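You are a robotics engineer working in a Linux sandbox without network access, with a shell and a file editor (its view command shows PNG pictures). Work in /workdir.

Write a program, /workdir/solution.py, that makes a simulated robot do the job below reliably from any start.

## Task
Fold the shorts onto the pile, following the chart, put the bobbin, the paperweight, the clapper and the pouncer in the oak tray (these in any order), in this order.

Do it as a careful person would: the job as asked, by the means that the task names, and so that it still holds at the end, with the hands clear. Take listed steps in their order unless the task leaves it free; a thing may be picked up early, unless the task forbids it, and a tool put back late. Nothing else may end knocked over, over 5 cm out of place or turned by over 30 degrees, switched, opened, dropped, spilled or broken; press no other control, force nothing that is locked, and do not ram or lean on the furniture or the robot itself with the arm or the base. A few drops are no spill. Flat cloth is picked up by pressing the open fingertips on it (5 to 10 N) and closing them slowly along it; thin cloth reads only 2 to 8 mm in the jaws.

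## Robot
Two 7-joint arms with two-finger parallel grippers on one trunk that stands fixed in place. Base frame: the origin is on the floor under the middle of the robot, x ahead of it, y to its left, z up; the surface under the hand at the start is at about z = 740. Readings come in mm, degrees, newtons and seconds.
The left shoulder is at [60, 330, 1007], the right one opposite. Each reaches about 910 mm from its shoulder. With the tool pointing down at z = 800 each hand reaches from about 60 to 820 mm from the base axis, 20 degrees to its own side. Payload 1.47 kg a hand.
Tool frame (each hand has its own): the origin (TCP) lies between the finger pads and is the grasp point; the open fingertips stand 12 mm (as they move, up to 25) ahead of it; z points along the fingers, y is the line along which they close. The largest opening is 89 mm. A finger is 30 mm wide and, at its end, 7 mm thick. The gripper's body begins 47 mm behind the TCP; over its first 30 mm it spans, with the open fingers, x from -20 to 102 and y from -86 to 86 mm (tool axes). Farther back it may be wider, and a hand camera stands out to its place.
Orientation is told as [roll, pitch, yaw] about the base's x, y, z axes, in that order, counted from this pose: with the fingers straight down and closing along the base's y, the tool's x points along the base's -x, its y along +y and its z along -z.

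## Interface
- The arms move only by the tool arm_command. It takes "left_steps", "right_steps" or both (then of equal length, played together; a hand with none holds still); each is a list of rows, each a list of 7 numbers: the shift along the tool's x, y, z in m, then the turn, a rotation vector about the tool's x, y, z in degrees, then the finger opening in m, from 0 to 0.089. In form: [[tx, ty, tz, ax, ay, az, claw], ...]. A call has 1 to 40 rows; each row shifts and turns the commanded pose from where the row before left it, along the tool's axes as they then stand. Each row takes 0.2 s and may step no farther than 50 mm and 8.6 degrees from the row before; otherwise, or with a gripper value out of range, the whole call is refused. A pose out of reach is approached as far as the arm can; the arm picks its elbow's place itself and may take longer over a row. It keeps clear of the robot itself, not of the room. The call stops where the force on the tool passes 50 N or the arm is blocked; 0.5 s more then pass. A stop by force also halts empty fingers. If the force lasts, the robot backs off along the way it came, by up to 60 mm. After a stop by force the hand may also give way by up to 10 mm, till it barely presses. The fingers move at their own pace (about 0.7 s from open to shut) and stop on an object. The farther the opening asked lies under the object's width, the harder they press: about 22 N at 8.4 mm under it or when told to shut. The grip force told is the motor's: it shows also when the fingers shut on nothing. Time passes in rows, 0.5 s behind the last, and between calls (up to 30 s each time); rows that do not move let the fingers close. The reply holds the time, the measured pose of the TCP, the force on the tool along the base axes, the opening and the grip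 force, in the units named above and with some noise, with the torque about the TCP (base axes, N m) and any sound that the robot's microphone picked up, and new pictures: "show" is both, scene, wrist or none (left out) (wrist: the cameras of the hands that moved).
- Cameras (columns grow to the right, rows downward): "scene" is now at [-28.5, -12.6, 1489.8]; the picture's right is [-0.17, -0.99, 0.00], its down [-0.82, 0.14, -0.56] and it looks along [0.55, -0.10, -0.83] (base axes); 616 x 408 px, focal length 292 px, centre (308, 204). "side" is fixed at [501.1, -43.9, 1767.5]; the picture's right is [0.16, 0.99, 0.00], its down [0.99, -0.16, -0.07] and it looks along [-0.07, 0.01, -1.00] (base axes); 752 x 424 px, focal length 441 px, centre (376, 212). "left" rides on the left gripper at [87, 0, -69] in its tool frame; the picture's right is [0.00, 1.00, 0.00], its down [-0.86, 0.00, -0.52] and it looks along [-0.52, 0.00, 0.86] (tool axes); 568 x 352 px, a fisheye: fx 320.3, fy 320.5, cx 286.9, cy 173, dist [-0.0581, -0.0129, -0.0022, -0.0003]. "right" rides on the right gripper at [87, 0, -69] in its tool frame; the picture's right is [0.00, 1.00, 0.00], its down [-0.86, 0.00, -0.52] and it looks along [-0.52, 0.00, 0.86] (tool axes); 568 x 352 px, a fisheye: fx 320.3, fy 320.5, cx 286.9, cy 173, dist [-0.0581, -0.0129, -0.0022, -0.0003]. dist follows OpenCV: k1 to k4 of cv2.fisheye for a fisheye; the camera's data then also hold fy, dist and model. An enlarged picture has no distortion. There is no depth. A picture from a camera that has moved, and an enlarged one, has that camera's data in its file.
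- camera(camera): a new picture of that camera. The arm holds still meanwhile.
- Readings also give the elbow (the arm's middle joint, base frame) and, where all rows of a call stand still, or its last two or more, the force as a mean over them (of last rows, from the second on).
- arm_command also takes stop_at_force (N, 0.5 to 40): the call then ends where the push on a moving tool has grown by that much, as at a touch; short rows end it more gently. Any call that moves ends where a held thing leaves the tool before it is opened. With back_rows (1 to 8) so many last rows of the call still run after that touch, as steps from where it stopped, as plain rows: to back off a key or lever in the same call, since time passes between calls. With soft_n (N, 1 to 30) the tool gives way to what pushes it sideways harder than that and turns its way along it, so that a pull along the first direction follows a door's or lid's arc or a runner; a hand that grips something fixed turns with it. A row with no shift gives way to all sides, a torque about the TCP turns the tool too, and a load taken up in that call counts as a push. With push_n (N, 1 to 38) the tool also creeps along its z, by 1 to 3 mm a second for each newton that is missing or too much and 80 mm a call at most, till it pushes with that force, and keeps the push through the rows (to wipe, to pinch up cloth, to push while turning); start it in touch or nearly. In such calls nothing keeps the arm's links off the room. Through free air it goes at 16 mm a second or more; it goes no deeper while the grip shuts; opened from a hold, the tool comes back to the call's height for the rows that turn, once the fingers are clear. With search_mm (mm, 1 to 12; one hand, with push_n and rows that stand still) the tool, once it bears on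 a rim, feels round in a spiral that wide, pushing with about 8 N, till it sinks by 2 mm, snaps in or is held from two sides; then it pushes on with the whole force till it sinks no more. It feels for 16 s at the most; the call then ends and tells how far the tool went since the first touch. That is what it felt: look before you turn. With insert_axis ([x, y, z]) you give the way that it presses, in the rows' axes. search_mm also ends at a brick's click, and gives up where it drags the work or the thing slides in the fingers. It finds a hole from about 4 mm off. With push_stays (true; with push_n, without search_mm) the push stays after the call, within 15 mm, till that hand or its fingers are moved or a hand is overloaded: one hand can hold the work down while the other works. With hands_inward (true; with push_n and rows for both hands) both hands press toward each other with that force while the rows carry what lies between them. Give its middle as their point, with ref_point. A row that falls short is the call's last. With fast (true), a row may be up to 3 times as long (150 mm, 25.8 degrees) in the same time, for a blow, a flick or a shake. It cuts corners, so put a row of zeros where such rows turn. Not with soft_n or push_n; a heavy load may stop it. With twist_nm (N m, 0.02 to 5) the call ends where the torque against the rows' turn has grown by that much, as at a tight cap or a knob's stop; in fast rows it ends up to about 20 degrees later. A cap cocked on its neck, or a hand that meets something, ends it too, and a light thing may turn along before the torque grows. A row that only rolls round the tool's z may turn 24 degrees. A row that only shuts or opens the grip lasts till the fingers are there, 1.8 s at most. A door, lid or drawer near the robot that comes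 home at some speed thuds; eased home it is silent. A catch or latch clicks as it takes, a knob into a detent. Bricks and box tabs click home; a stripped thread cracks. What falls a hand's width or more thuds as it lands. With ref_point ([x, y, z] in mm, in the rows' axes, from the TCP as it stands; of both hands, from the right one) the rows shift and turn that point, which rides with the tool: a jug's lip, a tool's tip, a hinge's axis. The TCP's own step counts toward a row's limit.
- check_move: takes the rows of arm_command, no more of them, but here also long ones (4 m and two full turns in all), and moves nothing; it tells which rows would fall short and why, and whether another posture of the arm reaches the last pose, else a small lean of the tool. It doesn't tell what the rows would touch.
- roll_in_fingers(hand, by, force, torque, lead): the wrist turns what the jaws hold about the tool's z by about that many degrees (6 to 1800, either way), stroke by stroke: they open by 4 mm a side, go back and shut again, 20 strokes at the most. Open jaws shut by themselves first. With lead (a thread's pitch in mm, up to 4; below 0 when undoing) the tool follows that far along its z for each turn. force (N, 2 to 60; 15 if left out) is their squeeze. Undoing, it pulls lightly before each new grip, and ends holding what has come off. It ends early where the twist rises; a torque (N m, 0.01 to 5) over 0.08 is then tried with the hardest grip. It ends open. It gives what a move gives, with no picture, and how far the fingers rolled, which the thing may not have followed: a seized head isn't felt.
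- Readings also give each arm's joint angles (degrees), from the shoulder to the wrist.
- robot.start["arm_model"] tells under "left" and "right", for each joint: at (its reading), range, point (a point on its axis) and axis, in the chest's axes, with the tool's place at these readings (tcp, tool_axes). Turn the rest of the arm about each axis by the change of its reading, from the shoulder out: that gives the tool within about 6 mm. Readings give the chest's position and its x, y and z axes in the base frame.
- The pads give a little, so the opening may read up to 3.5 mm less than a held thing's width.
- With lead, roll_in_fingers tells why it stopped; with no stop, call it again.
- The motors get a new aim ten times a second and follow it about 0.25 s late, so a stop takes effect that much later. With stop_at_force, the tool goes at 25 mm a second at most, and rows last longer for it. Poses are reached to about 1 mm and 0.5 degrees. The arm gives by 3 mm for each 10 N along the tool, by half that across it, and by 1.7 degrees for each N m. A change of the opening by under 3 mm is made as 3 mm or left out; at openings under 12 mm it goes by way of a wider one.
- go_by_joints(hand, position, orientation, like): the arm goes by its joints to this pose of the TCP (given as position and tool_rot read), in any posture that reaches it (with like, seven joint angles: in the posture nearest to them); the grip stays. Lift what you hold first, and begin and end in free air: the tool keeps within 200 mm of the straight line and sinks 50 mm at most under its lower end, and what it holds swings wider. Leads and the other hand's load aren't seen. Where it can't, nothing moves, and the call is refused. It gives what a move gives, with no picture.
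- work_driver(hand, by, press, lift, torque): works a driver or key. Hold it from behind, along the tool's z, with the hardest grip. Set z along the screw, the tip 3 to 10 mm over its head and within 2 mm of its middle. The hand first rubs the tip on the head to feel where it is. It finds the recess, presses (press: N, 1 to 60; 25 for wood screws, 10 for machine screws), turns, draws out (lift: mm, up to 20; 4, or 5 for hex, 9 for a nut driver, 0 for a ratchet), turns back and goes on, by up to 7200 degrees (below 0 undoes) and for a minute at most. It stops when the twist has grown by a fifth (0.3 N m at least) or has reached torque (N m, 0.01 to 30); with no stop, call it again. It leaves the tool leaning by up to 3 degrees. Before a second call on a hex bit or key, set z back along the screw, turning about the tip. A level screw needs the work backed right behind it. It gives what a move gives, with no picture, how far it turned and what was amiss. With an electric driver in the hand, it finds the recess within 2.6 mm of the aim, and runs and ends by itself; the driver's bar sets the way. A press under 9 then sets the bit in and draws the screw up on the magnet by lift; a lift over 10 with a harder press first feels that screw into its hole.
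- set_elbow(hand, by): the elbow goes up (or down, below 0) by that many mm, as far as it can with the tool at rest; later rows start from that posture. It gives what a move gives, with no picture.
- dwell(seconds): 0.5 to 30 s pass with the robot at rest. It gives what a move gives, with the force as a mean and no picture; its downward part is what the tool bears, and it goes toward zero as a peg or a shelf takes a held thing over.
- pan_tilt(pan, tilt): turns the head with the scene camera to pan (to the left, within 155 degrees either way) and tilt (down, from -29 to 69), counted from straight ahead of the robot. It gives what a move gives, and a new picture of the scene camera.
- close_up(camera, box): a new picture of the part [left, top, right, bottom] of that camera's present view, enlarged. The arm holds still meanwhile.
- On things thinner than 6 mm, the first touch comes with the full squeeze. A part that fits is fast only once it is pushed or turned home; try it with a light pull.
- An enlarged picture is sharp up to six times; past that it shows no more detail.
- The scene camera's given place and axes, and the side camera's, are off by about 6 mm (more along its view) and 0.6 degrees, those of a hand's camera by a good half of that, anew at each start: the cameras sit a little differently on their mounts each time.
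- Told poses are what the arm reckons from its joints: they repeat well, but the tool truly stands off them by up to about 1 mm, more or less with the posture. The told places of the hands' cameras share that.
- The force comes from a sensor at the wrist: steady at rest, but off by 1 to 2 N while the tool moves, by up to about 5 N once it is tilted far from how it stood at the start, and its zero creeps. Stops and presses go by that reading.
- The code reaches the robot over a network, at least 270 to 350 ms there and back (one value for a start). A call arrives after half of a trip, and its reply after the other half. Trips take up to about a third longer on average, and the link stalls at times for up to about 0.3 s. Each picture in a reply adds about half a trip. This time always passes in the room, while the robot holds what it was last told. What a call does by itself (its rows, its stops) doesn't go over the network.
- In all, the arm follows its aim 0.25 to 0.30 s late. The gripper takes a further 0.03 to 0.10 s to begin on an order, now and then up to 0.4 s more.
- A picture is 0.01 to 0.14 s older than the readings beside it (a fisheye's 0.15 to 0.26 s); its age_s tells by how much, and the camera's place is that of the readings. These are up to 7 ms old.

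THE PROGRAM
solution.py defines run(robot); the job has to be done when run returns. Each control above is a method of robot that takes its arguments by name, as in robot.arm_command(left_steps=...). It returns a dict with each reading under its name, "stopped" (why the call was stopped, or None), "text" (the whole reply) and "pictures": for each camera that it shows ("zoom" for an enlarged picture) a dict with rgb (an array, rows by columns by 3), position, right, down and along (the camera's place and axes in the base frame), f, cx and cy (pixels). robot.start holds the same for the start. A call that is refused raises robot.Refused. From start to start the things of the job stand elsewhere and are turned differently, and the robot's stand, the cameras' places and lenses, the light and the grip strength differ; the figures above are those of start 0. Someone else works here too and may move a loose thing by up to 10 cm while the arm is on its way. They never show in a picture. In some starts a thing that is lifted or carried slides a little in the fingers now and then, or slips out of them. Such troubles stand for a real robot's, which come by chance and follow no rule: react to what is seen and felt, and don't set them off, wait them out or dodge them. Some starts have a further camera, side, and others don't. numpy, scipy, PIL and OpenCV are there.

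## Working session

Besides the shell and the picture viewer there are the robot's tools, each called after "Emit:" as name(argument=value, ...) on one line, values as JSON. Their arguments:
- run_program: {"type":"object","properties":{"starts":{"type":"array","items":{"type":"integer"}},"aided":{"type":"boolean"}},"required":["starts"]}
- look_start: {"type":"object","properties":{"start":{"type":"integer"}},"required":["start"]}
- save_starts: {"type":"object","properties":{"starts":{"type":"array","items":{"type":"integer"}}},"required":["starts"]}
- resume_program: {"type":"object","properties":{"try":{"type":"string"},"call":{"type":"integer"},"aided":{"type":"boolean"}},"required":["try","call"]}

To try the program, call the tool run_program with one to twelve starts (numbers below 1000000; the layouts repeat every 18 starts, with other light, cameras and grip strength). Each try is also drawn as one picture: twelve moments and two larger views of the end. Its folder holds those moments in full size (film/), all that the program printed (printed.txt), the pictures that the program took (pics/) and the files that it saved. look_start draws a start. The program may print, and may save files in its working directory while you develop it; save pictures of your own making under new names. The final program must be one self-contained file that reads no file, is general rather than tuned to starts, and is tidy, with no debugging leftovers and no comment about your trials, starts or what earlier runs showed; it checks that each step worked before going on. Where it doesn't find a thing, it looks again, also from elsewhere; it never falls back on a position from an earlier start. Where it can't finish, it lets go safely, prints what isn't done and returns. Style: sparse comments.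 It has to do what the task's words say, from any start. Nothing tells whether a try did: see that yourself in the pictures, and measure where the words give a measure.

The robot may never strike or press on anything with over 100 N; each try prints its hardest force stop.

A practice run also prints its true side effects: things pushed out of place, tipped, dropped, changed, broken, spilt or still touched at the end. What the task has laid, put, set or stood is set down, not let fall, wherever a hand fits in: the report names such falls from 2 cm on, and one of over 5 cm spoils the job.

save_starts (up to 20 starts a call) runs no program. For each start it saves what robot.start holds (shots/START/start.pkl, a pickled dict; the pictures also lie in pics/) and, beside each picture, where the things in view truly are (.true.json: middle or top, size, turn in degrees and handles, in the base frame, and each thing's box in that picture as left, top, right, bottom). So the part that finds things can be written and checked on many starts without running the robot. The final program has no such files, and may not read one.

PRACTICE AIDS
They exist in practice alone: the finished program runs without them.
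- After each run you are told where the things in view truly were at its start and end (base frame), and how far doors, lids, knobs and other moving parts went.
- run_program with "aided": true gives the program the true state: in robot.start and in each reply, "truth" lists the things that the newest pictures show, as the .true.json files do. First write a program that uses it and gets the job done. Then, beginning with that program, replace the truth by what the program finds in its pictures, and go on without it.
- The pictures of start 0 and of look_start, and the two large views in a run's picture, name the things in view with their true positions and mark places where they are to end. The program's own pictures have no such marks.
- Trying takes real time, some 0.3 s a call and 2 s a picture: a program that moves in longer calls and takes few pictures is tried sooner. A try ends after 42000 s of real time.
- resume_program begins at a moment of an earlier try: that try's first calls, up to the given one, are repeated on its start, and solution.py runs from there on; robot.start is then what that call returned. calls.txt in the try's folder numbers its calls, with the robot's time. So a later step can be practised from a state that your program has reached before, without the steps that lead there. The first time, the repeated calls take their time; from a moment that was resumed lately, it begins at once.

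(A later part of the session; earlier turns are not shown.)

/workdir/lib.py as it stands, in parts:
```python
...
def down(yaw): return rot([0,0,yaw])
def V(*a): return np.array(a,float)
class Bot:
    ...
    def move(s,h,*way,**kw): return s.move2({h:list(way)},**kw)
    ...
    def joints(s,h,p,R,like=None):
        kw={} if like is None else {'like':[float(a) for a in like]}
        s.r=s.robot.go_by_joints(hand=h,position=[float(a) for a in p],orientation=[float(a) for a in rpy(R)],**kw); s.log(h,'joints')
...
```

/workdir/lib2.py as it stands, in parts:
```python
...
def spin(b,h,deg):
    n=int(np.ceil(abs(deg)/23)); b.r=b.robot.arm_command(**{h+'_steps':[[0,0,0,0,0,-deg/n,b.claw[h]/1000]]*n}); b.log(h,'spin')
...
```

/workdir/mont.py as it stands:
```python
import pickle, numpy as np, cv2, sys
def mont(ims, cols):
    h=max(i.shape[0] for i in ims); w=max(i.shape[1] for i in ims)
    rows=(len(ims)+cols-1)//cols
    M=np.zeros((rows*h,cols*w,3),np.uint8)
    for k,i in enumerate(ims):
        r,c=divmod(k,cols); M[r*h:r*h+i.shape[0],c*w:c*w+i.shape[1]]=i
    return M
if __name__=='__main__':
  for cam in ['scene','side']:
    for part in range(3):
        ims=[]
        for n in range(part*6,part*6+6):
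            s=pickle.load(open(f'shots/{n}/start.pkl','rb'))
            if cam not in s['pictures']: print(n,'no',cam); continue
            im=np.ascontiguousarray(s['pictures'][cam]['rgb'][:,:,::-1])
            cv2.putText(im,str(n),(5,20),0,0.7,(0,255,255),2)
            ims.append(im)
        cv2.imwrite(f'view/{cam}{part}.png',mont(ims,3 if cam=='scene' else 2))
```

View /workdir/view/s.png

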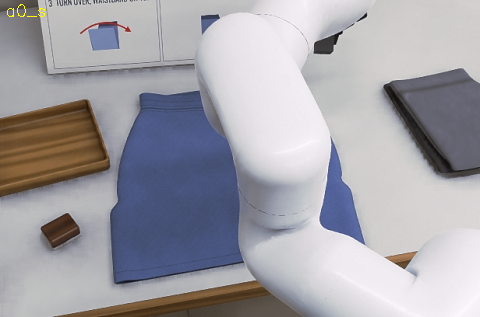

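```bash
cd /workdir && ls && cat lib.py && cat lib2.py && cat e6.py && ls runs
```

```text
clear.py
e1.py
e2.py
e3.py
e4.py
e5.py
e6.py
kin.py
lib.py
lib2.py
mont.py
pics
reach.py
reach2.py
runs
sheet.py
shots
solution.py
start0
view
import time
import numpy as np
import cv2
from scipy.spatial.transform import Rotation as Rot
np.set_printoptions(precision=1,suppress=True,linewidth=170)
R0=np.diag([-1.,1.,-1.])
TABLE=740.
def rot(rpy): return Rot.from_euler('xyz',rpy,degrees=True).as_matrix()@R0
def rpy(R): return Rot.from_matrix(R@R0).as_euler('xyz',degrees=True)
def about(axis,deg):
    axis=np.array(axis,float); return Rot.from_rotvec(axis/np.linalg.norm(axis)*np.radians(deg)).as_matrix()
def down(yaw): return rot([0,0,yaw])
def V(*a): return np.array(a,float)
class Bot:
    def __init__(s,robot):
        s.robot=robot; s.r=robot.start; s.t0=time.time()
        s.claw={h:(s.r[h+'_grip_width'] if s.r[h+'_gripper_force']<5 else 0) for h in('left','right')}
    def pose(s,h): return np.array(s.r[h+'_position']),rot(s.r[h+'_tool_rot'])
    def log(s,h,tag=''):
        r=s.r
        print(f"{tag} t={r['clock']} rt={time.time()-s.t0:.0f} {h} p={r[h+'_position']} rot={r[h+'_tool_rot']} F={r[h+'_contact_force']} w={r[h+'_grip_width']} gf={r[h+'_gripper_force']} q={[int(a) for a in r[h+'_joint angles']]}",r['stopped'] or '',[f'{k}: {v}' for k,v in r.items() if 'reach' in k or 'sound' in k or 'heard' in k] or '',flush=True)
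    def rows(s,h,poses):
        p,R=s.pose(h); out=[]
        for q,Q,c in poses:
            out.append([*(R.T@(q-p)/1000),*Rot.from_matrix(R.T@Q).as_rotvec(degrees=True),min(c,89)/1000]); p,R=q,Q
        s.claw[h]=poses[-1][2]
        return [[float(a) for a in r] for r in out]
    def dense(s,ways,step=45,turn=8):
        out={h:[] for h in ways}; cur={h:(*s.pose(h),s.claw[h]) for h in ways}
        for k in range(len(next(iter(ways.values())))):
            n=1; seg={}
            for h in ways:
                p,R,c=cur[h]; w=ways[h][k]
                q=np.array(w[0],float) if w[0] is not None else p
                Q=w[1] if len(w)>1 and w[1] is not None else R
                d=w[2] if len(w)>2 and w[2] is not None else c
                rv=Rot.from_matrix(R.T@Q).as_rotvec()
                n=max(n,int(np.ceil(np.linalg.norm(q-p)/step)),int(np.ceil(np.degrees(np.linalg.norm(rv))/turn)))
                seg[h]=(p,R,c,q,rv,d); cur[h]=(q,Q,d)
            for h,(p,R,c,q,rv,d) in seg.items():
                for i in range(1,n+1):
                    out[h].append((p+(q-p)*i/n,R@Rot.from_rotvec(rv*i/n).as_matrix(),c+(d-c)*i/n))
        return out
    def move2(s,ways,step=45,turn=8,tag='',**kw):
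        D=s.dense(ways,step,turn); n=len(next(iter(D.values())))
        for a in range(0,n,40):
            s.r=s.robot.arm_command(**{h+'_steps':s.rows(h,D[h][a:a+40]) for h in D},**kw)
            for h in D: s.log(h,tag)
            if any('reach' in k for k in s.r): raise SystemExit('reach')
            if s.r['stopped']: break
        return s.r
    def move(s,h,*way,**kw): return s.move2({h:list(way)},**kw)
    def still(s,h,claws,tag='',**kw):
        s.r=s.robot.arm_command(**{h+'_steps':[[0,0,0,0,0,0,float(c)/1000] for c in claws]},**kw); s.claw[h]=claws[-1]; s.log(h,tag); return s.r
    def joints(s,h,p,R,like=None):
        kw={} if like is None else {'like':[float(a) for a in like]}
        s.r=s.robot.go_by_joints(hand=h,position=[float(a) for a in p],orientation=[float(a) for a in rpy(R)],**kw); s.log(h,'joints')
    def snap(s,cam,name,box=None):
        r=s.robot.camera(camera=cam) if box is None else s.robot.close_up(camera=cam,box=[int(a) for a in box])
        p=r['pictures'][cam if box is None else 'zoom']
        cv2.imwrite(name+'.png',p['rgb'][:,:,::-1])
        for t in r.get('truth',[]):
            if t['name']=='blue shorts': s.sh=t
            if t['name']=='blue shorts': print('   truth',name,t['centre'],t['own_corners'],t['neck'],t['top_z'],t['lies_open'])
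        return p
    def zoom(s,cam,name,centre,half):
        c=s.robot.start['pictures'][cam] if cam in s.robot.start.get('pictures',{}) else s.cams[cam]
        d=np.array(centre)-c['position']; z=d@c['along']
        u=c['cx']+c['f']*(d@c['right'])/z; v=c['cy']+c['f']*(d@c['down'])/z
        H,W=c['rgb'].shape[:2]; hv=half*c['f']/z; hu=hv*W/H
        u=np.clip(u,hu,W-hu); v=np.clip(v,hv,H-hv)
        return s.snap(cam,name,[u-hu,v-hv,u+hu,v+hv])
def truth(r,name): return [t for t in r.get('truth',[]) if t['name']==name]
def project(c,P):
    d=np.asarray(P,float)-c['position']
    x,y,z=d@np.array(c['right']),d@np.array(c['down']),d@np.array(c['along'])
    if c.get('model')=='fisheye':
        r=np.hypot(x,y)+1e-9; a=np.arctan2(r,z); k=c['dist']
        s=a*(1+k[0]*a**2+k[1]*a**4+k[2]*a**6+k[3]*a**8)/r
        s=np.where(a<1.2,s,1e3)
        return np.stack([c['cx']+c['f']*x*s,c['cy']+c['fy']*y*s],-1)
    z=np.maximum(z,1e-3)
    return np.stack([c['cx']+c['f']*x/z,c['cy']+c['f']*y/z],-1)
def ortho(c,x0,x1,y0,y1,z,res=1.0,grid=50):
    xs=np.arange(x1,x0,-res); ys=np.arange(y1,y0,-res)
    P=np.stack([*np.meshgrid(xs,ys,indexing='ij'),np.full((len(xs),len(ys)),float(z))],-1)
    uv=(project(c,P)-0.5).astype(np.float32)
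    im=cv2.remap(np.ascontiguousarray(c['rgb'][:,:,::-1]),uv[...,0],uv[...,1],cv2.INTER_LINEAR)
    if grid:
        o=im.copy()
        for x in range(int(np.ceil(x0/grid))*grid,int(x1),grid):
            r=int((x1-x)/res); cv2.line(o,(0,r),(o.shape[1],r),(0,255,0),1); cv2.putText(im,str(x),(0,r-2),0,0.35,(0,0,255),1); cv2.putText(o,str(x),(0,r-2),0,0.35,(0,0,255),1)
        for y in range(int(np.ceil(y0/grid))*grid,int(y1),grid):
            r=int((y1-y)/res); cv2.line(o,(r,0),(r,o.shape[0]),(0,255,0),1); cv2.putText(im,str(y),(r+2,im.shape[0]-4),0,0.35,(0,0,255),1); cv2.putText(o,str(y),(r+2,im.shape[0]-4),0,0.35,(0,0,255),1)
        im=cv2.addWeighted(im,0.8,o,0.2,0)
    return im
def load(f):
    import json
    c=json.load(open(f[:-4]+'.json')); c['rgb']=cv2.imread(f)[:,:,::-1].copy()
    for k in('position','right','down','along'): c[k]=np.array(c[k])
    return c

def tip_z(R,w):
    """TCP height at which the lowest fingertip corner meets the table"""
    ahead=26.5-14*(w/89)**3
    return TABLE-R[2,2]*ahead+abs(R[2,0])*11
def pinch(b,grips,w=44,push=6,tag='',back=1.0):
    pre={}
    for h,(p,o,R) in grips.items():
        c=V(*(np.array(p)+np.array(o)*w/2),0)-R[:,2]*V(1,1,0)*20; c[2]=tip_z(R,w); pre[h]=c
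    b.move2({h:[(pre[h]+V(0,0,30),grips[h][2],w)] for h in grips},tag=tag+'over')
    b.move2({h:[(pre[h]+V(0,0,3),)] for h in grips},step=14,tag=tag+'down')
    b.r=b.robot.arm_command(**{h+'_steps':[[0,0,0,0,0,0,w/1000]]*2 for h in grips},push_n=push)
    for h in grips: b.log(h,tag+'press')
    rows={}
    for h,(p,o,R) in grips.items():
        ws=list(np.linspace(w,14,6))+[0]
        rows[h+'_steps']=[[*map(float,R.T@V(*o,0)*(c-a)/2000*back),0,0,0,float(c)/1000] for a,c in zip(ws,ws[1:])]+[[0,0,0,0,0,0,0]]
        b.claw[h]=0
    b.r=b.robot.arm_command(**rows,push_n=push)
    for h in grips: b.log(h,tag+'close')
def tcp(tip,R): return np.array(tip,float)-R[:,2]*22
def tip(b,h):
    p,R=b.pose(h); return p+R[:,2]*22
def release(b,outs,w=24,tag='rel'):
    P={h:b.pose(h)[0] for h in outs}
    b.move2({h:[(P[h]+V(0,0,1),None,w),(P[h]+V(0,0,3),None,w),(P[h]+o*18+V(0,0,8),),(P[h]+o*28+V(0,0,25),),(P[h]+o*28+V(0,0,70),)] for h,o in outs.items()},tag=tag)
def lean(yaw,t): return down(yaw)@about([0,1,0],t)
def nib(R):
    """grip point in base axes from the TCP: the lower part of the fingertips"""
    return R@V(-np.clip(R[2,0]*30,-10,10),0,22)
def pinch2(b,grips,w=46,push=6,tag=''):
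    pre={}
    for h,(p,o,R) in grips.items():
        c=V(*(np.array(p)+np.array(o)*w/2),0)-nib(R); c[2]=TABLE-R[2,2]*(26.5-14*(w/89)**3)+abs(R[2,0])*15; pre[h]=c
    b.move2({h:[(pre[h]+V(0,0,45),grips[h][2],w),(pre[h]+V(0,0,14),),(pre[h]+V(0,0,4),),(pre[h]+V(0,0,1),)] for h in grips},tag=tag+'down')
    rows={}
    for h,(p,o,R) in grips.items():
        ws=list(np.linspace(w,14,int(w/8)+1))+[0]
        rows[h+'_steps']=[[0,0,0,0,0,0,w/1000]]*2+[[*map(float,R.T@V(*o,0)*(c-a)/2000),0,0,0,float(c)/1000] for a,c in zip(ws,ws[1:])]+[[0,0,0,0,0,0,0]]
        b.claw[h]=0
    b.r=b.robot.arm_command(**rows,push_n=push)
    for h in grips: b.log(h,tag+'close')
    return {h:b.pose(h)[0]+nib(b.pose(h)[1]) for h in grips}
def at(p,R): return (np.array(p,float)-nib(R),R)
def letgo(b,outs,w=44,tag='rel'):
    P={h:b.pose(h)[0] for h in outs}
    b.move2({h:[(P[h]+V(0,0,2),None,w),(P[h]+V(0,0,5),),(P[h]+V(0,0,8),),(P[h]+o*8+V(0,0,16),),(P[h]+o*20+V(0,0,35),),(P[h]+o*20+V(0,0,80),)] for h,o in outs.items()},tag=tag)
def spin(b,h,deg):
    n=int(np.ceil(abs(deg)/23)); b.r=b.robot.arm_command(**{h+'_steps':[[0,0,0,0,0,-deg/n,b.claw[h]/1000]]*n}); b.log(h,'spin')
def fold1(b,x0,yc,C):
    slide=max(0,-385-(yc-240))
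    p=V(x0+50,yc-160,0); Rr=down(90)
    b.joints('right',p+V(0,0,830),Rr,like=[-20,0,0,120,0,50,70])
    b.move('right',(p+V(0,0,790),Rr,56),(p+V(0,0,770),),(p+V(0,0,764),))
    b.still('right',[56,56],push_n=3)
    q=b.pose('right')[0]; R2=down(82)
    b.move('right',(q+V(0,slide,0),R2),(q+V(0,slide,10),),(q+V(0,slide,100),),step=25,tag='slide')
    Rw=lean(-15,-10)
    spin(b,'right',-230)
    b.move('right',(V(x0+330,yc-140,860),Rw))
    b.zoom('scene','a0_s',C,260)
    H=np.array(b.sh['own_corners'][1][:2]); W=np.array(b.sh['own_corners'][2][:2])
    Rl=lean(155,25); o=Rl[:2,1]
    b.joints('left',V(H[0],H[1]+60,880),Rl,like=[70,70,-10,45,10,40,20])
    T=pinch2(b,{'left':(H+V(26,22),o,Rl),'right':(W+V(-18,22),(0,-1),Rw)},tag='f1 ')
    b.snap('left','a_l'); b.snap('right','a_r')
    tl,tr=T['left'],T['right']; xl=x0+24; xr=x0+346; rl,rr=218,125
    def L(v,h,yaw,t,roll): return at(V(xl,yc+v,740+h),about([-1,0,0],roll)@lean(yaw,t))
    def Rr(v,h): return at(V(xr,yc+v,740+h),Rw)
    K=[(at(tl+V(0,0,25),Rl),at(tr+V(0,0,6),Rw)),(L(-112,110,160,22,8),Rr(-115,18)),(L(-22,200,172,15,28),Rr(-22,108)),(L(32,202,185,12,30),Rr(30,108)),
       (L(122,110,197,12,15),Rr(112,28)),(L(195,40,205,12,3),Rr(120,20)),(L(216,14,205,12,0),Rr(121,17))]
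    b.move2({'left':[k[0] for k in K],'right':[k[1] for k in K]},step=35,tag='arc')
    b.snap('left','c_l'); b.snap('right','c_r')
    letgo(b,{'left':V(0,1,0),'right':V(0,1,0)})
    b.move2({'left':[(V(x0+10,yc+380,880),down(-90))],'right':[(V(x0+10,yc-120,880),down(-45))]},turn=8.5)
    spin(b,'right',-225)
    b.zoom('scene','d_s',C+V(0,110,0),200); b.zoom('side','d_t',C+V(0,110,0),220)
def fold2(b,x0,yc,C):
    T=pinch2(b,{'left':((x0+45,yc+212),(-1,0),down(-90)),'right':((x0+45,yc+56),(-1,0),down(90))},w=62,tag='f2 ')
    b.snap('left','e_l'); b.snap('right','e_r')
    path=[(50,18),(90,62),(138,108),(170,110),(215,72),(245,42),(254,33)]
    b.move2({h:[at(V(x0+u,T[h][1],740+z),b.pose(h)[1]) for u,z in path] for h in T},step=30,tag='f2')
    letgo(b,{'left':V(1,0,0),'right':V(1,0,0)},w=50)
    b.move2({'left':[(V(400,330,950),)],'right':[(V(x0+130,yc-100,880),)]})
    b.zoom('scene','f_s',C+V(70,110,0),170); b.zoom('side','f_t',C+V(70,110,0),170)
def carry(b,x0,yc,C,P,ang):
    t=pinch2(b,{'right':((x0+147+35,yc+112),(-1,0),down(90))},w=60,tag='f3 ')['right']
    b.snap('right','g_r')
    R=down(90)
    b.move('right',at(t+V(5,0,25),R),at(t+V(30,-10,100),R),at(t+V(30,-20,200),R),at(t+V(20,-30,255),R),step=30)
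    b.zoom('scene','h_s',C+V(0,90,130),200)
    a=np.radians(ang); U=V(np.cos(a),np.sin(a),0); W=V(-np.sin(a),np.cos(a),0)
    g=P+W*9; L=210
    def Q(a,h,t): return at(g+U*a+V(0,0,h),about(-W,t)@down(270+ang))
    b.move('right',at(V(520,-380,1005),down(180+ang/2)),Q(100,L+25,20),Q(165,L+25,40),step=30,turn=7)
    b.zoom('scene','i_s',P+V(50,0,100),200)
    b.move('right',Q(165,L-20,40),Q(120,L-25,35),Q(55,125,28),Q(30,118,25),step=30)
    b.zoom('scene','j_s',P+V(0,0,50),200)
    b.move('right',Q(-55,45,20),Q(-80,20,20),step=30)
    b.snap('right','k_r')
    letgo(b,{'right':-U},w=50)
    b.move('right',(P+V(-130,-60,230),down(220)))
    b.zoom('scene','l_s',P,170); b.zoom('side','l_t',P,170)
def run(robot):
    b=Bot(robot)
    x0,yc=403,-250
    C=V(x0+182,yc,743)
    fold1(b,x0,yc,C); fold2(b,x0,yc,C)
002_start0
003_start0
004_start6
005_start2
006_start6
007_start6
008_start2
```

View /workdir/start0/pics/000_scene.png

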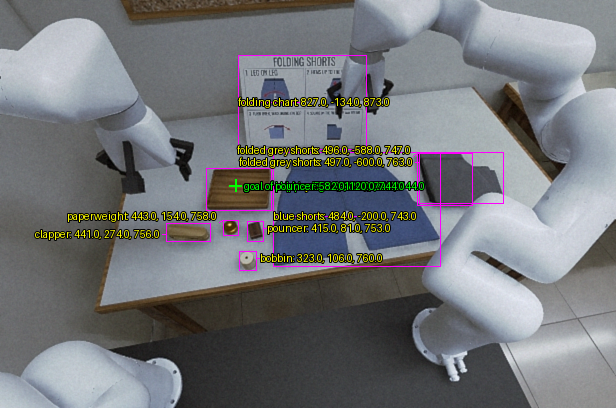

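View /workdir/start0/pics/000_side.png

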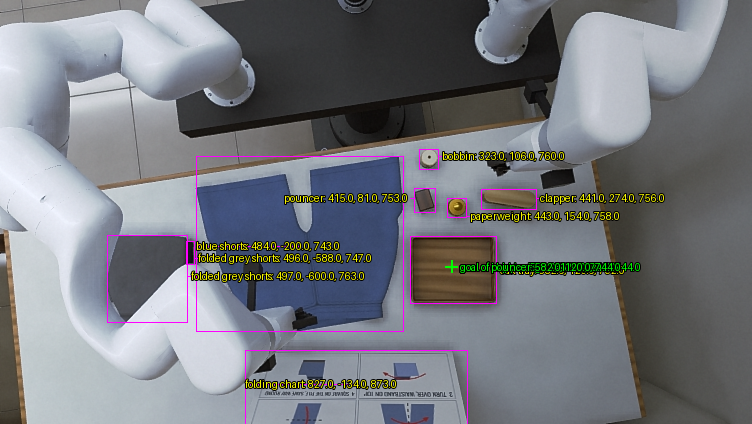

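```bash
cd /workdir && python3 - <<'E'
s=open('lib2.py').read()
s=s.replace("""    spin(b,'right',-230)
    b.move('right',(V(x0+330,yc-140,860),Rw))""","""    b.joints('right',V(x0+330,yc-140,860),Rw,like=[-25,50,50,70,-25,60,-150])""")
s=s.replace("R2=down(82)","R2=down(87)")
open('lib2.py','w').write(s)
E
cat kin.py; cat clear.py; cat sheet.py; cat lib.py lib2.py e6.py > solution.py; cat shots/2/pics/000_scene.true.json | head -120; ls runs/007_start6
```

```text
import numpy as np, pickle
from scipy.spatial.transform import Rotation as Rot
R0=np.diag([-1.,1.,-1.])
def rot(rpy): return Rot.from_euler('xyz',rpy,degrees=True).as_matrix()@R0
class Kin:
    def __init__(s,start,hand):
        m=start['arm_model'][hand]
        C=np.array(start['chest axes']).T; c=np.array(start['chest position'])
        s.at=np.array(m['at']); s.range=np.array(m['range'])
        s.pt=np.array(m['point'])@C.T+c; s.ax=np.array(m['axis'])@C.T
        s.ax/=np.linalg.norm(s.ax,axis=1)[:,None]
        s.tcp=C@np.array(m['tcp'])+c; s.R=C@np.array(m['tool_axes']).T
    def fk(s,q):
        R=np.eye(3); t=np.zeros(3); P=[];A=[]
        Rs=Rot.from_rotvec(s.ax*np.radians(np.array(q)-s.at)[:,None]).as_matrix()
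        for i in range(7):
            P.append(R@s.pt[i]+t); A.append(R@s.ax[i])
            t=t+R@(s.pt[i]-Rs[i]@s.pt[i]); R=R@Rs[i]
        return R@s.tcp+t,R@s.R,np.array(P),np.array(A)
    def ik(s,p,R,q0,pull=None,n=80):
        q=np.array(q0,float)
        for k in range(n):
            t,Rt,P,A=s.fk(q)
            e=np.r_[p-t,200*Rot.from_matrix(R@Rt.T).as_rotvec()]
            if np.linalg.norm(e)<0.3 and (pull is None or k>25): break
            J=np.vstack([np.cross(A,t-P).T,200*A.T])
            Ji=J.T@np.linalg.inv(J@J.T+100*np.eye(6))
            d=Ji@e
            if pull is not None and k<25: d+=(np.eye(7)-Ji@J)@np.radians(pull-q)*0.3
            d*=min(1,0.3/max(abs(d).max(),1e-9))
            q=np.clip(q+np.degrees(d),s.range[:,0]+1,s.range[:,1]-1)
        t,Rt,P,A=s.fk(q)
        e=np.r_[p-t,200*Rot.from_matrix(R@Rt.T).as_rotvec()]
        return q,np.linalg.norm(e)
from kin import *
from lib import about,down,V
s=pickle.load(open('shots/2/start.pkl','rb'))
K={h:Kin(s,h) for h in('left','right')}
def chain(h,q):
    t,R,P,A=K[h].fk(q)
    pts=[P[0]-V(0,0,260),P[0],P[2],P[3],P[4],P[6],t-R[:,2]*50]
    return np.concatenate([np.linspace(a,b,12) for a,b in zip(pts,pts[1:])])
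def gap(ql,qr):
    a,b=chain('left',ql),chain('right',qr); d=np.linalg.norm(a[:,None]-b[None],axis=2)
    i,j=np.unravel_index(d.argmin(),d.shape); return round(d.min()),int(i//12),int(j//12)
if __name__=='__main__':
  print(gap([63,35,2,79,-1,65,66],[2,35,14,90,-10,56,-144]),gap([67,67,2,45,-1,67,69],[9,39,-1,96,1,44,-157]))
  for x0,yc,ytcp in((403,-250,-400),(253,-250,-450),(303,-300,-440),(353,-250,-425),(303,-100,-320)):
    print(x0,yc)
    for sw in(0,50):
      ql=[75,80,-10,35,10,40,20]; qr=[-sw/2,50,sw,70,-sw/2,60,-160]
      out=[]
      for f in np.linspace(0,1,9):
        yl=np.interp(f,[0,.5,1],[ytcp,yc,yc+215]); zl=np.interp(f,[0,.5,1],[765,965,775])
        Rl=about([-1,-1+min(1,2*f),0],np.interp(f,[0,.5,1],[30,40,5]))@down(135+90*f)
        pr=V(x0+346,np.interp(f,[0,1],[yc-120,yc+120]),np.interp(f,[0,.5,1],[765,880,775]))
        ql,e1=K['left'].ik(V(x0+20,yl,zl),Rl,ql); qr,e2=K['right'].ik(pr,about([0,-1,0],10)@down(-15),qr)
        out.append((gap(ql,qr)[0],int(e1),int(e2),int(qr[6])))
      print('  sw',sw,out)
import sys,glob,cv2,os,numpy as np
from mont import mont
d=sorted(glob.glob('runs/*'))[-1] if sys.argv[1]=='last' else glob.glob('runs/'+sys.argv[1]+'*')[0]
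pats=sys.argv[2].split(','); cols=int(sys.argv[3]) if len(sys.argv)>3 else 3; W=int(sys.argv[4]) if len(sys.argv)>4 else 560
fs=[]
for p in pats: fs+=sorted([f for f in glob.glob(f'{d}/{p}.png') if not f.endswith('film.png')],key=lambda f:(os.path.getmtime(f),f))
ims=[]
for f in fs:
    im=cv2.imread(f); im=cv2.resize(im,(W,int(im.shape[0]*W/im.shape[1])),interpolation=cv2.INTER_AREA)
    cv2.putText(im,os.path.basename(f)[:-4],(5,16),0,0.55,(0,255,255),1); ims.append(im)
cv2.imwrite('view/s.png',mont(ims,min(cols,len(ims)))); print(d,len(fs))
{"time_s": 0.0, "things": [{"name": "blue shorts", "centre": [584.0, -250.0, 743.0], "corners": [[403.0, -10.0, 748.0], [403.0, -490.0, 748.0], [767.0, -397.0, 748.0], [766.0, -105.0, 752.0]], "top_z": 759.0, "own_corners": [[403.0, -10.0, 748.0], [403.0, -490.0, 748.0], [767.0, -397.0, 748.0], [766.0, -105.0, 752.0]], "lies_open": 1.0, "neck": [767.0, -250.0, 742.0], "box": [284, 156, 409, 231]}, {"name": "bobbin", "centre": [426.0, 171.0, 760.0], "size": [38.0, 38.0, 40.0], "yaw": 2.0, "tilt": 0, "foot_top_z": [740.0, 780.0], "box": [228, 225, 241, 240]}, {"name": "hem tray", "top": [678.0, 69.0, 744.0], "size": [182.0, 142.0], "yaw": -83.0}, {"name": "paperweight", "centre": [584.0, 249.0, 758.0], "size": [42.0, 42.0, 36.0], "yaw": 89.0, "tilt": 0, "foot_top_z": [740.0, 776.0], "box": [209, 197, 221, 209]}, {"name": "clapper", "centre": [453.0, 265.0, 756.0], "size": [118.0, 38.0, 32.0], "yaw": 145.0, "tilt": 0, "foot_top_z": [740.0, 772.0], "box": [194, 216, 222, 247]}, {"name": "pouncer", "centre": [501.0, 56.0, 753.0], "size": [36.0, 48.0, 26.0], "yaw": 24.0, "tilt": 0, "foot_top_z": [740.0, 766.0], "box": [258, 204, 273, 218]}, {"name": "oak tray", "centre": [678.0, 69.0, 752.0], "size": [190.0, 150.0, 25.0], "yaw": -83.0, "tilt":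 0, "foot_top_z": [740.0, 765.0], "box": [234, 160, 284, 198]}]}a_r.png
b_s.png
c_s.png
calls.txt
d_s.png
e_s.png
f_s.png
film
film.png
g_r.png
h_s.png
h_t.png
pics
printed.txt
solution.py
```

Emit:
run_program(starts=[2], aided=true)

```text
start 2: the program crashed; ended at 57 s after 25 calls; force stops 0; side effects: none; picture: runs/009_start2/film.png
truly, at the start (base frame, mm): blue shorts middle [584.0, -250.0, 743.0], its own corners (two of the hem, then the upper outer ends) [[403.0, -10.0, 748.0], [403.0, -490.0, 748.0], [767.0, -397.0, 748.0], [766.0, -105.0, 752.0]], the middle of its top edge [767.0, -250.0, 742.0], 100% lying open; bobbin middle [426.0, 171.0, 760.0], turned 2.0 degrees; hem tray top [678.0, 69.0, 744.0], turned -83.0 degrees; paperweight middle [584.0, 249.0, 758.0], turned 89.0 degrees; clapper middle [453.0, 265.0, 756.0], turned 145.0 degrees; pouncer middle [501.0, 56.0, 753.0], turned 24.0 degrees; oak tray middle [678.0, 69.0, 752.0], turned -83.0 degrees
truly, at the end (base frame, mm): blue shorts middle [642.0, -146.0, 751.0], its own corners (two of the hem, then the upper outer ends) [[665.0, -15.0, 793.0], [679.0, -28.0, 776.0], [760.0, -122.0, 761.0], [765.0, -103.0, 749.0]], the middle of its top edge [765.0, -248.0, 745.0], 34% lying open; bobbin middle [426.0, 171.0, 760.0], turned 2.0 degrees; hem tray top [678.0, 69.0, 744.0], turned -83.0 degrees; paperweight middle [584.0, 249.0, 758.0], turned 89.0 degrees; clapper middle [453.0, 265.0, 756.0], turned 145.0 degrees; pouncer middle [501.0, 56.0, 753.0], turned 24.0 degrees; oak tray middle [678.0, 69.0, 752.0], turned -83.0 degrees; folding chart middle [939.0, -169.0, 873.0], turned -96.0 degrees
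 56, -36, 66, -131]  
 t=39.8 rt=440 left p=[412.5, 130.4, 879.9] rot=[0.0, 0.2, -90.1] F=[0.0, -0.3, 0.1] w=44.0 gf=0.1 q=[56, -5, -26, 138, -3, 47, 122]  
 t=39.8 rt=440 right p=[413.1, -369.0, 882.5] rot=[-0.1, 0.1, -45.0] F=[0.3, -0.3, -0.1] w=44.0 gf=0.0 q=[-42, -18, 36, 147, 14, 49, -152]  
spin t=42.6 rt=449 right p=[412.8, -368.7, 882.5] rot=[0.3, 0.1, 89.7] F=[0.1, 0.2, -0.1] w=44.0 gf=0.1 q=[-82, -47, 70, 143, 48, 67, 45]  
   truth d_s [585.0, -146.0, 746.0] [[403.0, -8.0, 744.0], [418.0, -29.0, 753.0], [761.0, -123.0, 761.0], [767.0, -104.0, 748.0]] [766.0, -248.0, 749.0] 766.0 0.51
   truth d_t [585.0, -146.0, 746.0] [[403.0, -8.0, 744.0], [418.0, -29.0, 753.0], [761.0, -123.0, 761.0], [767.0, -104.0, 748.0]] [766.0, -248.0, 749.0] 766.0 0.51
f2 down t=46.1 rt=476 left p=[417.8, -38.6, 764.8] rot=[0.2, -0.2, -90.1] F=[-0.8, -0.3, 2.5] w=62.5 gf=0.4 q=[64, 27, -18, 118, 14, 35, 125]  
f2 down t=46.1 rt=476 right p=[417.7, -193.7, 764.5] rot=[-0.5, -0.2, 90.3] F=[0.3, -0.7, 4.6] w=62.5 gf=1.0 q=[-74, -53, 98, 141, 71, 56, 61]  
f2 close t=49.1 rt=561 left p=[447.2, -40.7, 768.8] rot=[0.3, -0.5, -89.9] F=[-2.5, -0.7, 7.4] w=8.4 gf=18.6 q=[61, 30, -18, 113, 15, 38, 123]  
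f2 close t=49.1 rt=561 right p=[447.1, -193.1, 769.6] rot=[-0.2, 0.1, 90.5] F=[-2.3, 0.1, 6.2] w=6.4 gf=6.6 q=[-81, -54, 100, 135, 69, 58, 62]  
   truth e_l [587.0, -147.0, 747.0] [[435.0, -24.0, 759.0], [443.0, -32.0, 763.0], [760.0, -122.0, 761.0], [765.0, -103.0, 749.0]] [765.0, -248.0, 747.0] 771.0 0.49
   truth e_r [587.0, -147.0, 747.0] [[435.0, -24.0, 759.0], [443.0, -32.0, 763.0], [760.0, -122.0, 761.0], [765.0, -103.0, 749.0]] [765.0, -248.0, 747.0] 771.0 0.49
f2 t=53.6 rt=687 left p=[659.1, -40.2, 794.1] rot=[0.1, -0.2, -89.9] F=[-0.7, -1.1, 3.7] w=8.4 gf=18.9 q=[39, 62, -17, 51, 16, 68, 115]  
f2 t=53.6 rt=687 right p=[657.7, -195.0, 792.3] rot=[-0.2, 0.1, 90.4] F=[-0.2, 0.4, 0.0] w=5.3 gf=19.2 q=[-121, -64, 112, 87, 62, 71, 70]  
rel t=56.5 rt=753 left p=[676.7, -38.2, 858.6] rot=[0.3, -0.2, -89.9] F=[0.2, -0.3, 0.3] w=50.4 gf=0.0 q=[33, 73, -15, 18, 14, 87, 118]  ['left hand out of reach, approached as far as the arm can: row 6 (row 6: the arm is stretched; short by 12.0 mm and 0.0 degrees)']
rel t=56.5 rt=753 right p=[677.0, -195.2, 872.4] rot=[-0.3, 0.2, 90.4] F=[0.2, 0.1, -0.1] w=49.5 gf=0.1 q=[-125, -60, 108, 78, 57, 80, 73]  ['left hand out of reach, approached as far as the arm can: row 6 (row 6: the arm is stretched; short by 12.0 mm and 0.0 degrees)']
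reach
```

```bash
cd /workdir && cat runs/009_start2/printed.txt | cut -c1-260; ls runs/009_start2; python3 sheet.py last 'a0_s,a_l,a_r,c_l,c_r,d_s,d_t,e_l,e_r' 3 560
```

```text
joints t=5.2 rt=16 right p=[452.8, -410.0, 830.2] rot=[-0.2, 0.0, 90.0] F=[0.3, -0.1, 0.3] w=88.9 gf=0.0 q=[0, 0, -10, 142, 0, 37, 78]  
 t=6.7 rt=29 right p=[453.5, -410.1, 764.4] rot=[0.3, -0.1, 90.0] F=[-0.5, 0.1, 3.0] w=56.1 gf=0.1 q=[-1, 10, -9, 143, 4, 26, 75]  
 t=7.9 rt=57 right p=[453.4, -410.0, 764.5] rot=[0.2, -0.1, 90.0] F=[-0.5, 0.1, 2.8] w=56.1 gf=0.6 q=[-1, 10, -9, 143, 4, 26, 75]  
slide t=10.8 rt=113 right p=[452.4, -305.0, 863.7] rot=[-0.1, 0.1, 87.2] F=[0.1, -0.2, -0.5] w=56.1 gf=0.1 q=[9, -5, -6, 141, -1, 43, 97]  
joints t=16.7 rt=132 right p=[732.7, -390.1, 859.9] rot=[0.0, -10.1, -15.0] F=[0.1, -0.1, 0.0] w=56.1 gf=0.0 q=[-31, 45, 38, 80, -35, 55, -150]  
   truth a0_s [582.0, -230.0, 745.0] [[403.0, -9.0, 746.0], [384.0, -376.0, 749.0], [749.0, -398.0, 745.0], [766.0, -105.0, 751.0]] [767.0, -250.0, 742.0] 775.0 0.91
joints t=22.3 rt=150 left p=[383.9, -315.6, 879.3] rot=[0.0, 24.8, 155.2] F=[-0.2, 0.0, -0.4] w=88.9 gf=0.1 q=[76, 43, -13, 77, -11, 42, 50]  
f1 down t=24.1 rt=166 left p=[400.4, -375.3, 770.5] rot=[-0.1, 25.4, 154.7] F=[-0.4, -0.2, 0.1] w=46.0 gf=0.1 q=[73, 69, -11, 48, -9, 45, 51]  
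f1 down t=24.1 rt=166 right p=[732.4, -398.9, 768.5] rot=[0.1, -10.1, -15.0] F=[0.4, -0.2, 1.2] w=46.0 gf=0.3 q=[-30, 53, 33, 82, -39, 45, -148]  
f1 close t=26.8 rt=224 left p=[412.6, -358.4, 769.7] rot=[0.3, 25.3, 154.7] F=[-0.6, -1.9, 4.9] w=2.9 gf=8.4 q=[72, 65, -11, 56, -10, 40, 50]  
f1 close t=26.8 rt=224 right p=[734.3, -378.1, 769.2] rot=[0.1, -10.2, -15.0] F=[-0.1, -1.8, 6.2] w=2.9 gf=19.8 q=[-28, 53, 33, 82, -40, 45, -146]  
   truth a_l [583.0, -231.0, 745.0] [[403.0, -9.0, 746.0], [406.0, -357.0, 749.0], [746.0, -382.0, 745.0], [766.0, -106.0, 751.0]] [766.0, -251.0, 742.0] 773.0 0.91
   truth a_r [583.0, -231.0, 745.0] [[403.0, -9.0, 746.0], [406.0, -357.0, 749.0], [746.0, -382.0, 745.0], [766.0, -106.0, 751.0]] [766.0, -251.0, 742.0] 773.0 0.91
arc t=32.3 rt=357 left p=[427.9, -31.2, 774.2] rot=[-0.3, 12.1, -154.8] F=[1.9, -2.0, 2.4] w=3.3 gf=9.0 q=[64, 25, -17, 121, -8, 31, 81]  
arc t=32.3 rt=357 right p=[748.7, -127.3, 775.1] rot=[0.1, -9.7, -15.0] F=[-1.0, 0.4, 1.2] w=2.9 gf=20.2 q=[0, 62, 31, 62, -39, 57, -129]  
   truth c_l [584.0, -146.0, 746.0] [[403.0, -8.0, 745.0], [419.0, -37.0, 755.0], [760.0, -131.0, 750.0], [766.0, -105.0, 749.0]] [766.0, -245.0, 753.0] 770.0 0.51
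   truth c_r [584.0, -146.0, 746.0] [[403.0, -8.0, 745.0], [419.0, -37.0, 755.0], [760.0, -131.0, 750.0], [766.0, -105.0, 749.0]] [766.0, -245.0, 753.0] 770.0 0.51
rel t=36.1 rt=429 left p=[427.3, -10.9, 852.5] rot=[-0.2, 12.0, -154.8] F=[0.0, -0.2, -0.1] w=44.0 gf=0.1 q=[64, 13, -18, 123, -11, 41, 79]  
rel t=36.1 rt=429 right p=[749.8, -108.2, 852.8] rot=[0.1, -9.7, -15.0] F=[0.6, 0.0, -0.3] w=43.6 gf=0.1 q=[2, 58, 33, 56, -36, 66, -131]  
 t=39.8 rt=440 left p=[412.5, 130.4, 879.9] rot=[0.0, 0.2, -90.1] F=[0.0, -0.3, 0.1] w=44.0 gf=0.1 q=[56, -5, -26, 138, -3, 47, 122]  
 t=39.8 rt=440 right p=[413.1, -369.0, 882.5] rot=[-0.1, 0.1, -45.0] F=[0.3, -0.3, -0.1] w=44.0 gf=0.0 q=[-42, -18, 36, 147, 14, 49, -152]  
spin t=42.6 rt=449 right p=[412.8, -368.7, 882.5] rot=[0.3, 0.1, 89.7] F=[0.1, 0.2, -0.1] w=44.0 gf=0.1 q=[-82, -47, 70, 143, 48, 67, 45]  
   truth d_s [585.0, -146.0, 746.0] [[403.0, -8.0, 744.0], [418.0, -29.0, 753.0], [761.0, -123.0, 761.0], [767.0, -104.0, 748.0]] [766.0, -248.0, 749.0] 766.0 0.51
   truth d_t [585.0, -146.0, 746.0] [[403.0, -8.0, 744.0], [418.0, -29.0, 753.0], [761.0, -123.0, 761.0], [767.0, -104.0, 748.0]] [766.0, -248.0, 749.0] 766.0 0.51
f2 down t=46.1 rt=476 left p=[417.8, -38.6, 764.8] rot=[0.2, -0.2, -90.1] F=[-0.8, -0.3, 2.5] w=62.5 gf=0.4 q=[64, 27, -18, 118, 14, 35, 125]  
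f2 down t=46.1 rt=476 right p=[417.7, -193.7, 764.5] rot=[-0.5, -0.2, 90.3] F=[0.3, -0.7, 4.6] w=62.5 gf=1.0 q=[-74, -53, 98, 141, 71, 56, 61]  
f2 close t=49.1 rt=561 left p=[447.2, -40.7, 768.8] rot=[0.3, -0.5, -89.9] F=[-2.5, -0.7, 7.4] w=8.4 gf=18.6 q=[61, 30, -18, 113, 15, 38, 123]  
f2 close t=49.1 rt=561 right p=[447.1, -193.1, 769.6] rot=[-0.2, 0.1, 90.5] F=[-2.3, 0.1, 6.2] w=6.4 gf=6.6 q=[-81, -54, 100, 135, 69, 58, 62]  
   truth e_l [587.0, -147.0, 747.0] [[435.0, -24.0, 759.0], [443.0, -32.0, 763.0], [760.0, -122.0, 761.0], [765.0, -103.0, 749.0]] [765.0, -248.0, 747.0] 771.0 0.49
   truth e_r [587.0, -147.0, 747.0] [[435.0, -24.0, 759.0], [443.0, -32.0, 763.0], [760.0, -122.0, 761.0], [765.0, -103.0, 749.0]] [765.0, -248.0, 747.0] 771.0 0.49
f2 t=53.6 rt=687 left p=[659.1, -40.2, 794.1] rot=[0.1, -0.2, -89.9] F=[-0.7, -1.1, 3.7] w=8.4 gf=18.9 q=[39, 62, -17, 51, 16, 68, 115]  
f2 t=53.6 rt=687 right p=[657.7, -195.0, 792.3] rot=[-0.2, 0.1, 90.4] F=[-0.2, 0.4, 0.0] w=5.3 gf=19.2 q=[-121, -64, 112, 87, 62, 71, 70]  
rel t=56.5 rt=753 left p=[676.7, -38.2, 858.6] rot=[0.3, -0.2, -89.9] F=[0.2, -0.3, 0.3] w=50.4 gf=0.0 q=[33, 73, -15, 18, 14, 87, 118]  ['left hand out of reach, approached as far as the arm can: row 6 (row 6: the arm is stretched; short by 12.0 mm and 0.0 de
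rel t=56.5 rt=753 right p=[677.0, -195.2, 872.4] rot=[-0.3, 0.2, 90.4] F=[0.2, 0.1, -0.1] w=49.5 gf=0.1 q=[-125, -60, 108, 78, 57, 80, 73]  ['left hand out of reach, approached as far as the arm can: row 6 (row 6: the arm is stretched; short by 12.0 mm and 0.0
reach
a0_s.png
a_l.png
a_r.png
c_l.png
c_r.png
calls.txt
d_s.png
d_t.png
e_l.png
e_r.png
film
film.png
pics
printed.txt
solution.py
runs/009_start2 9
```

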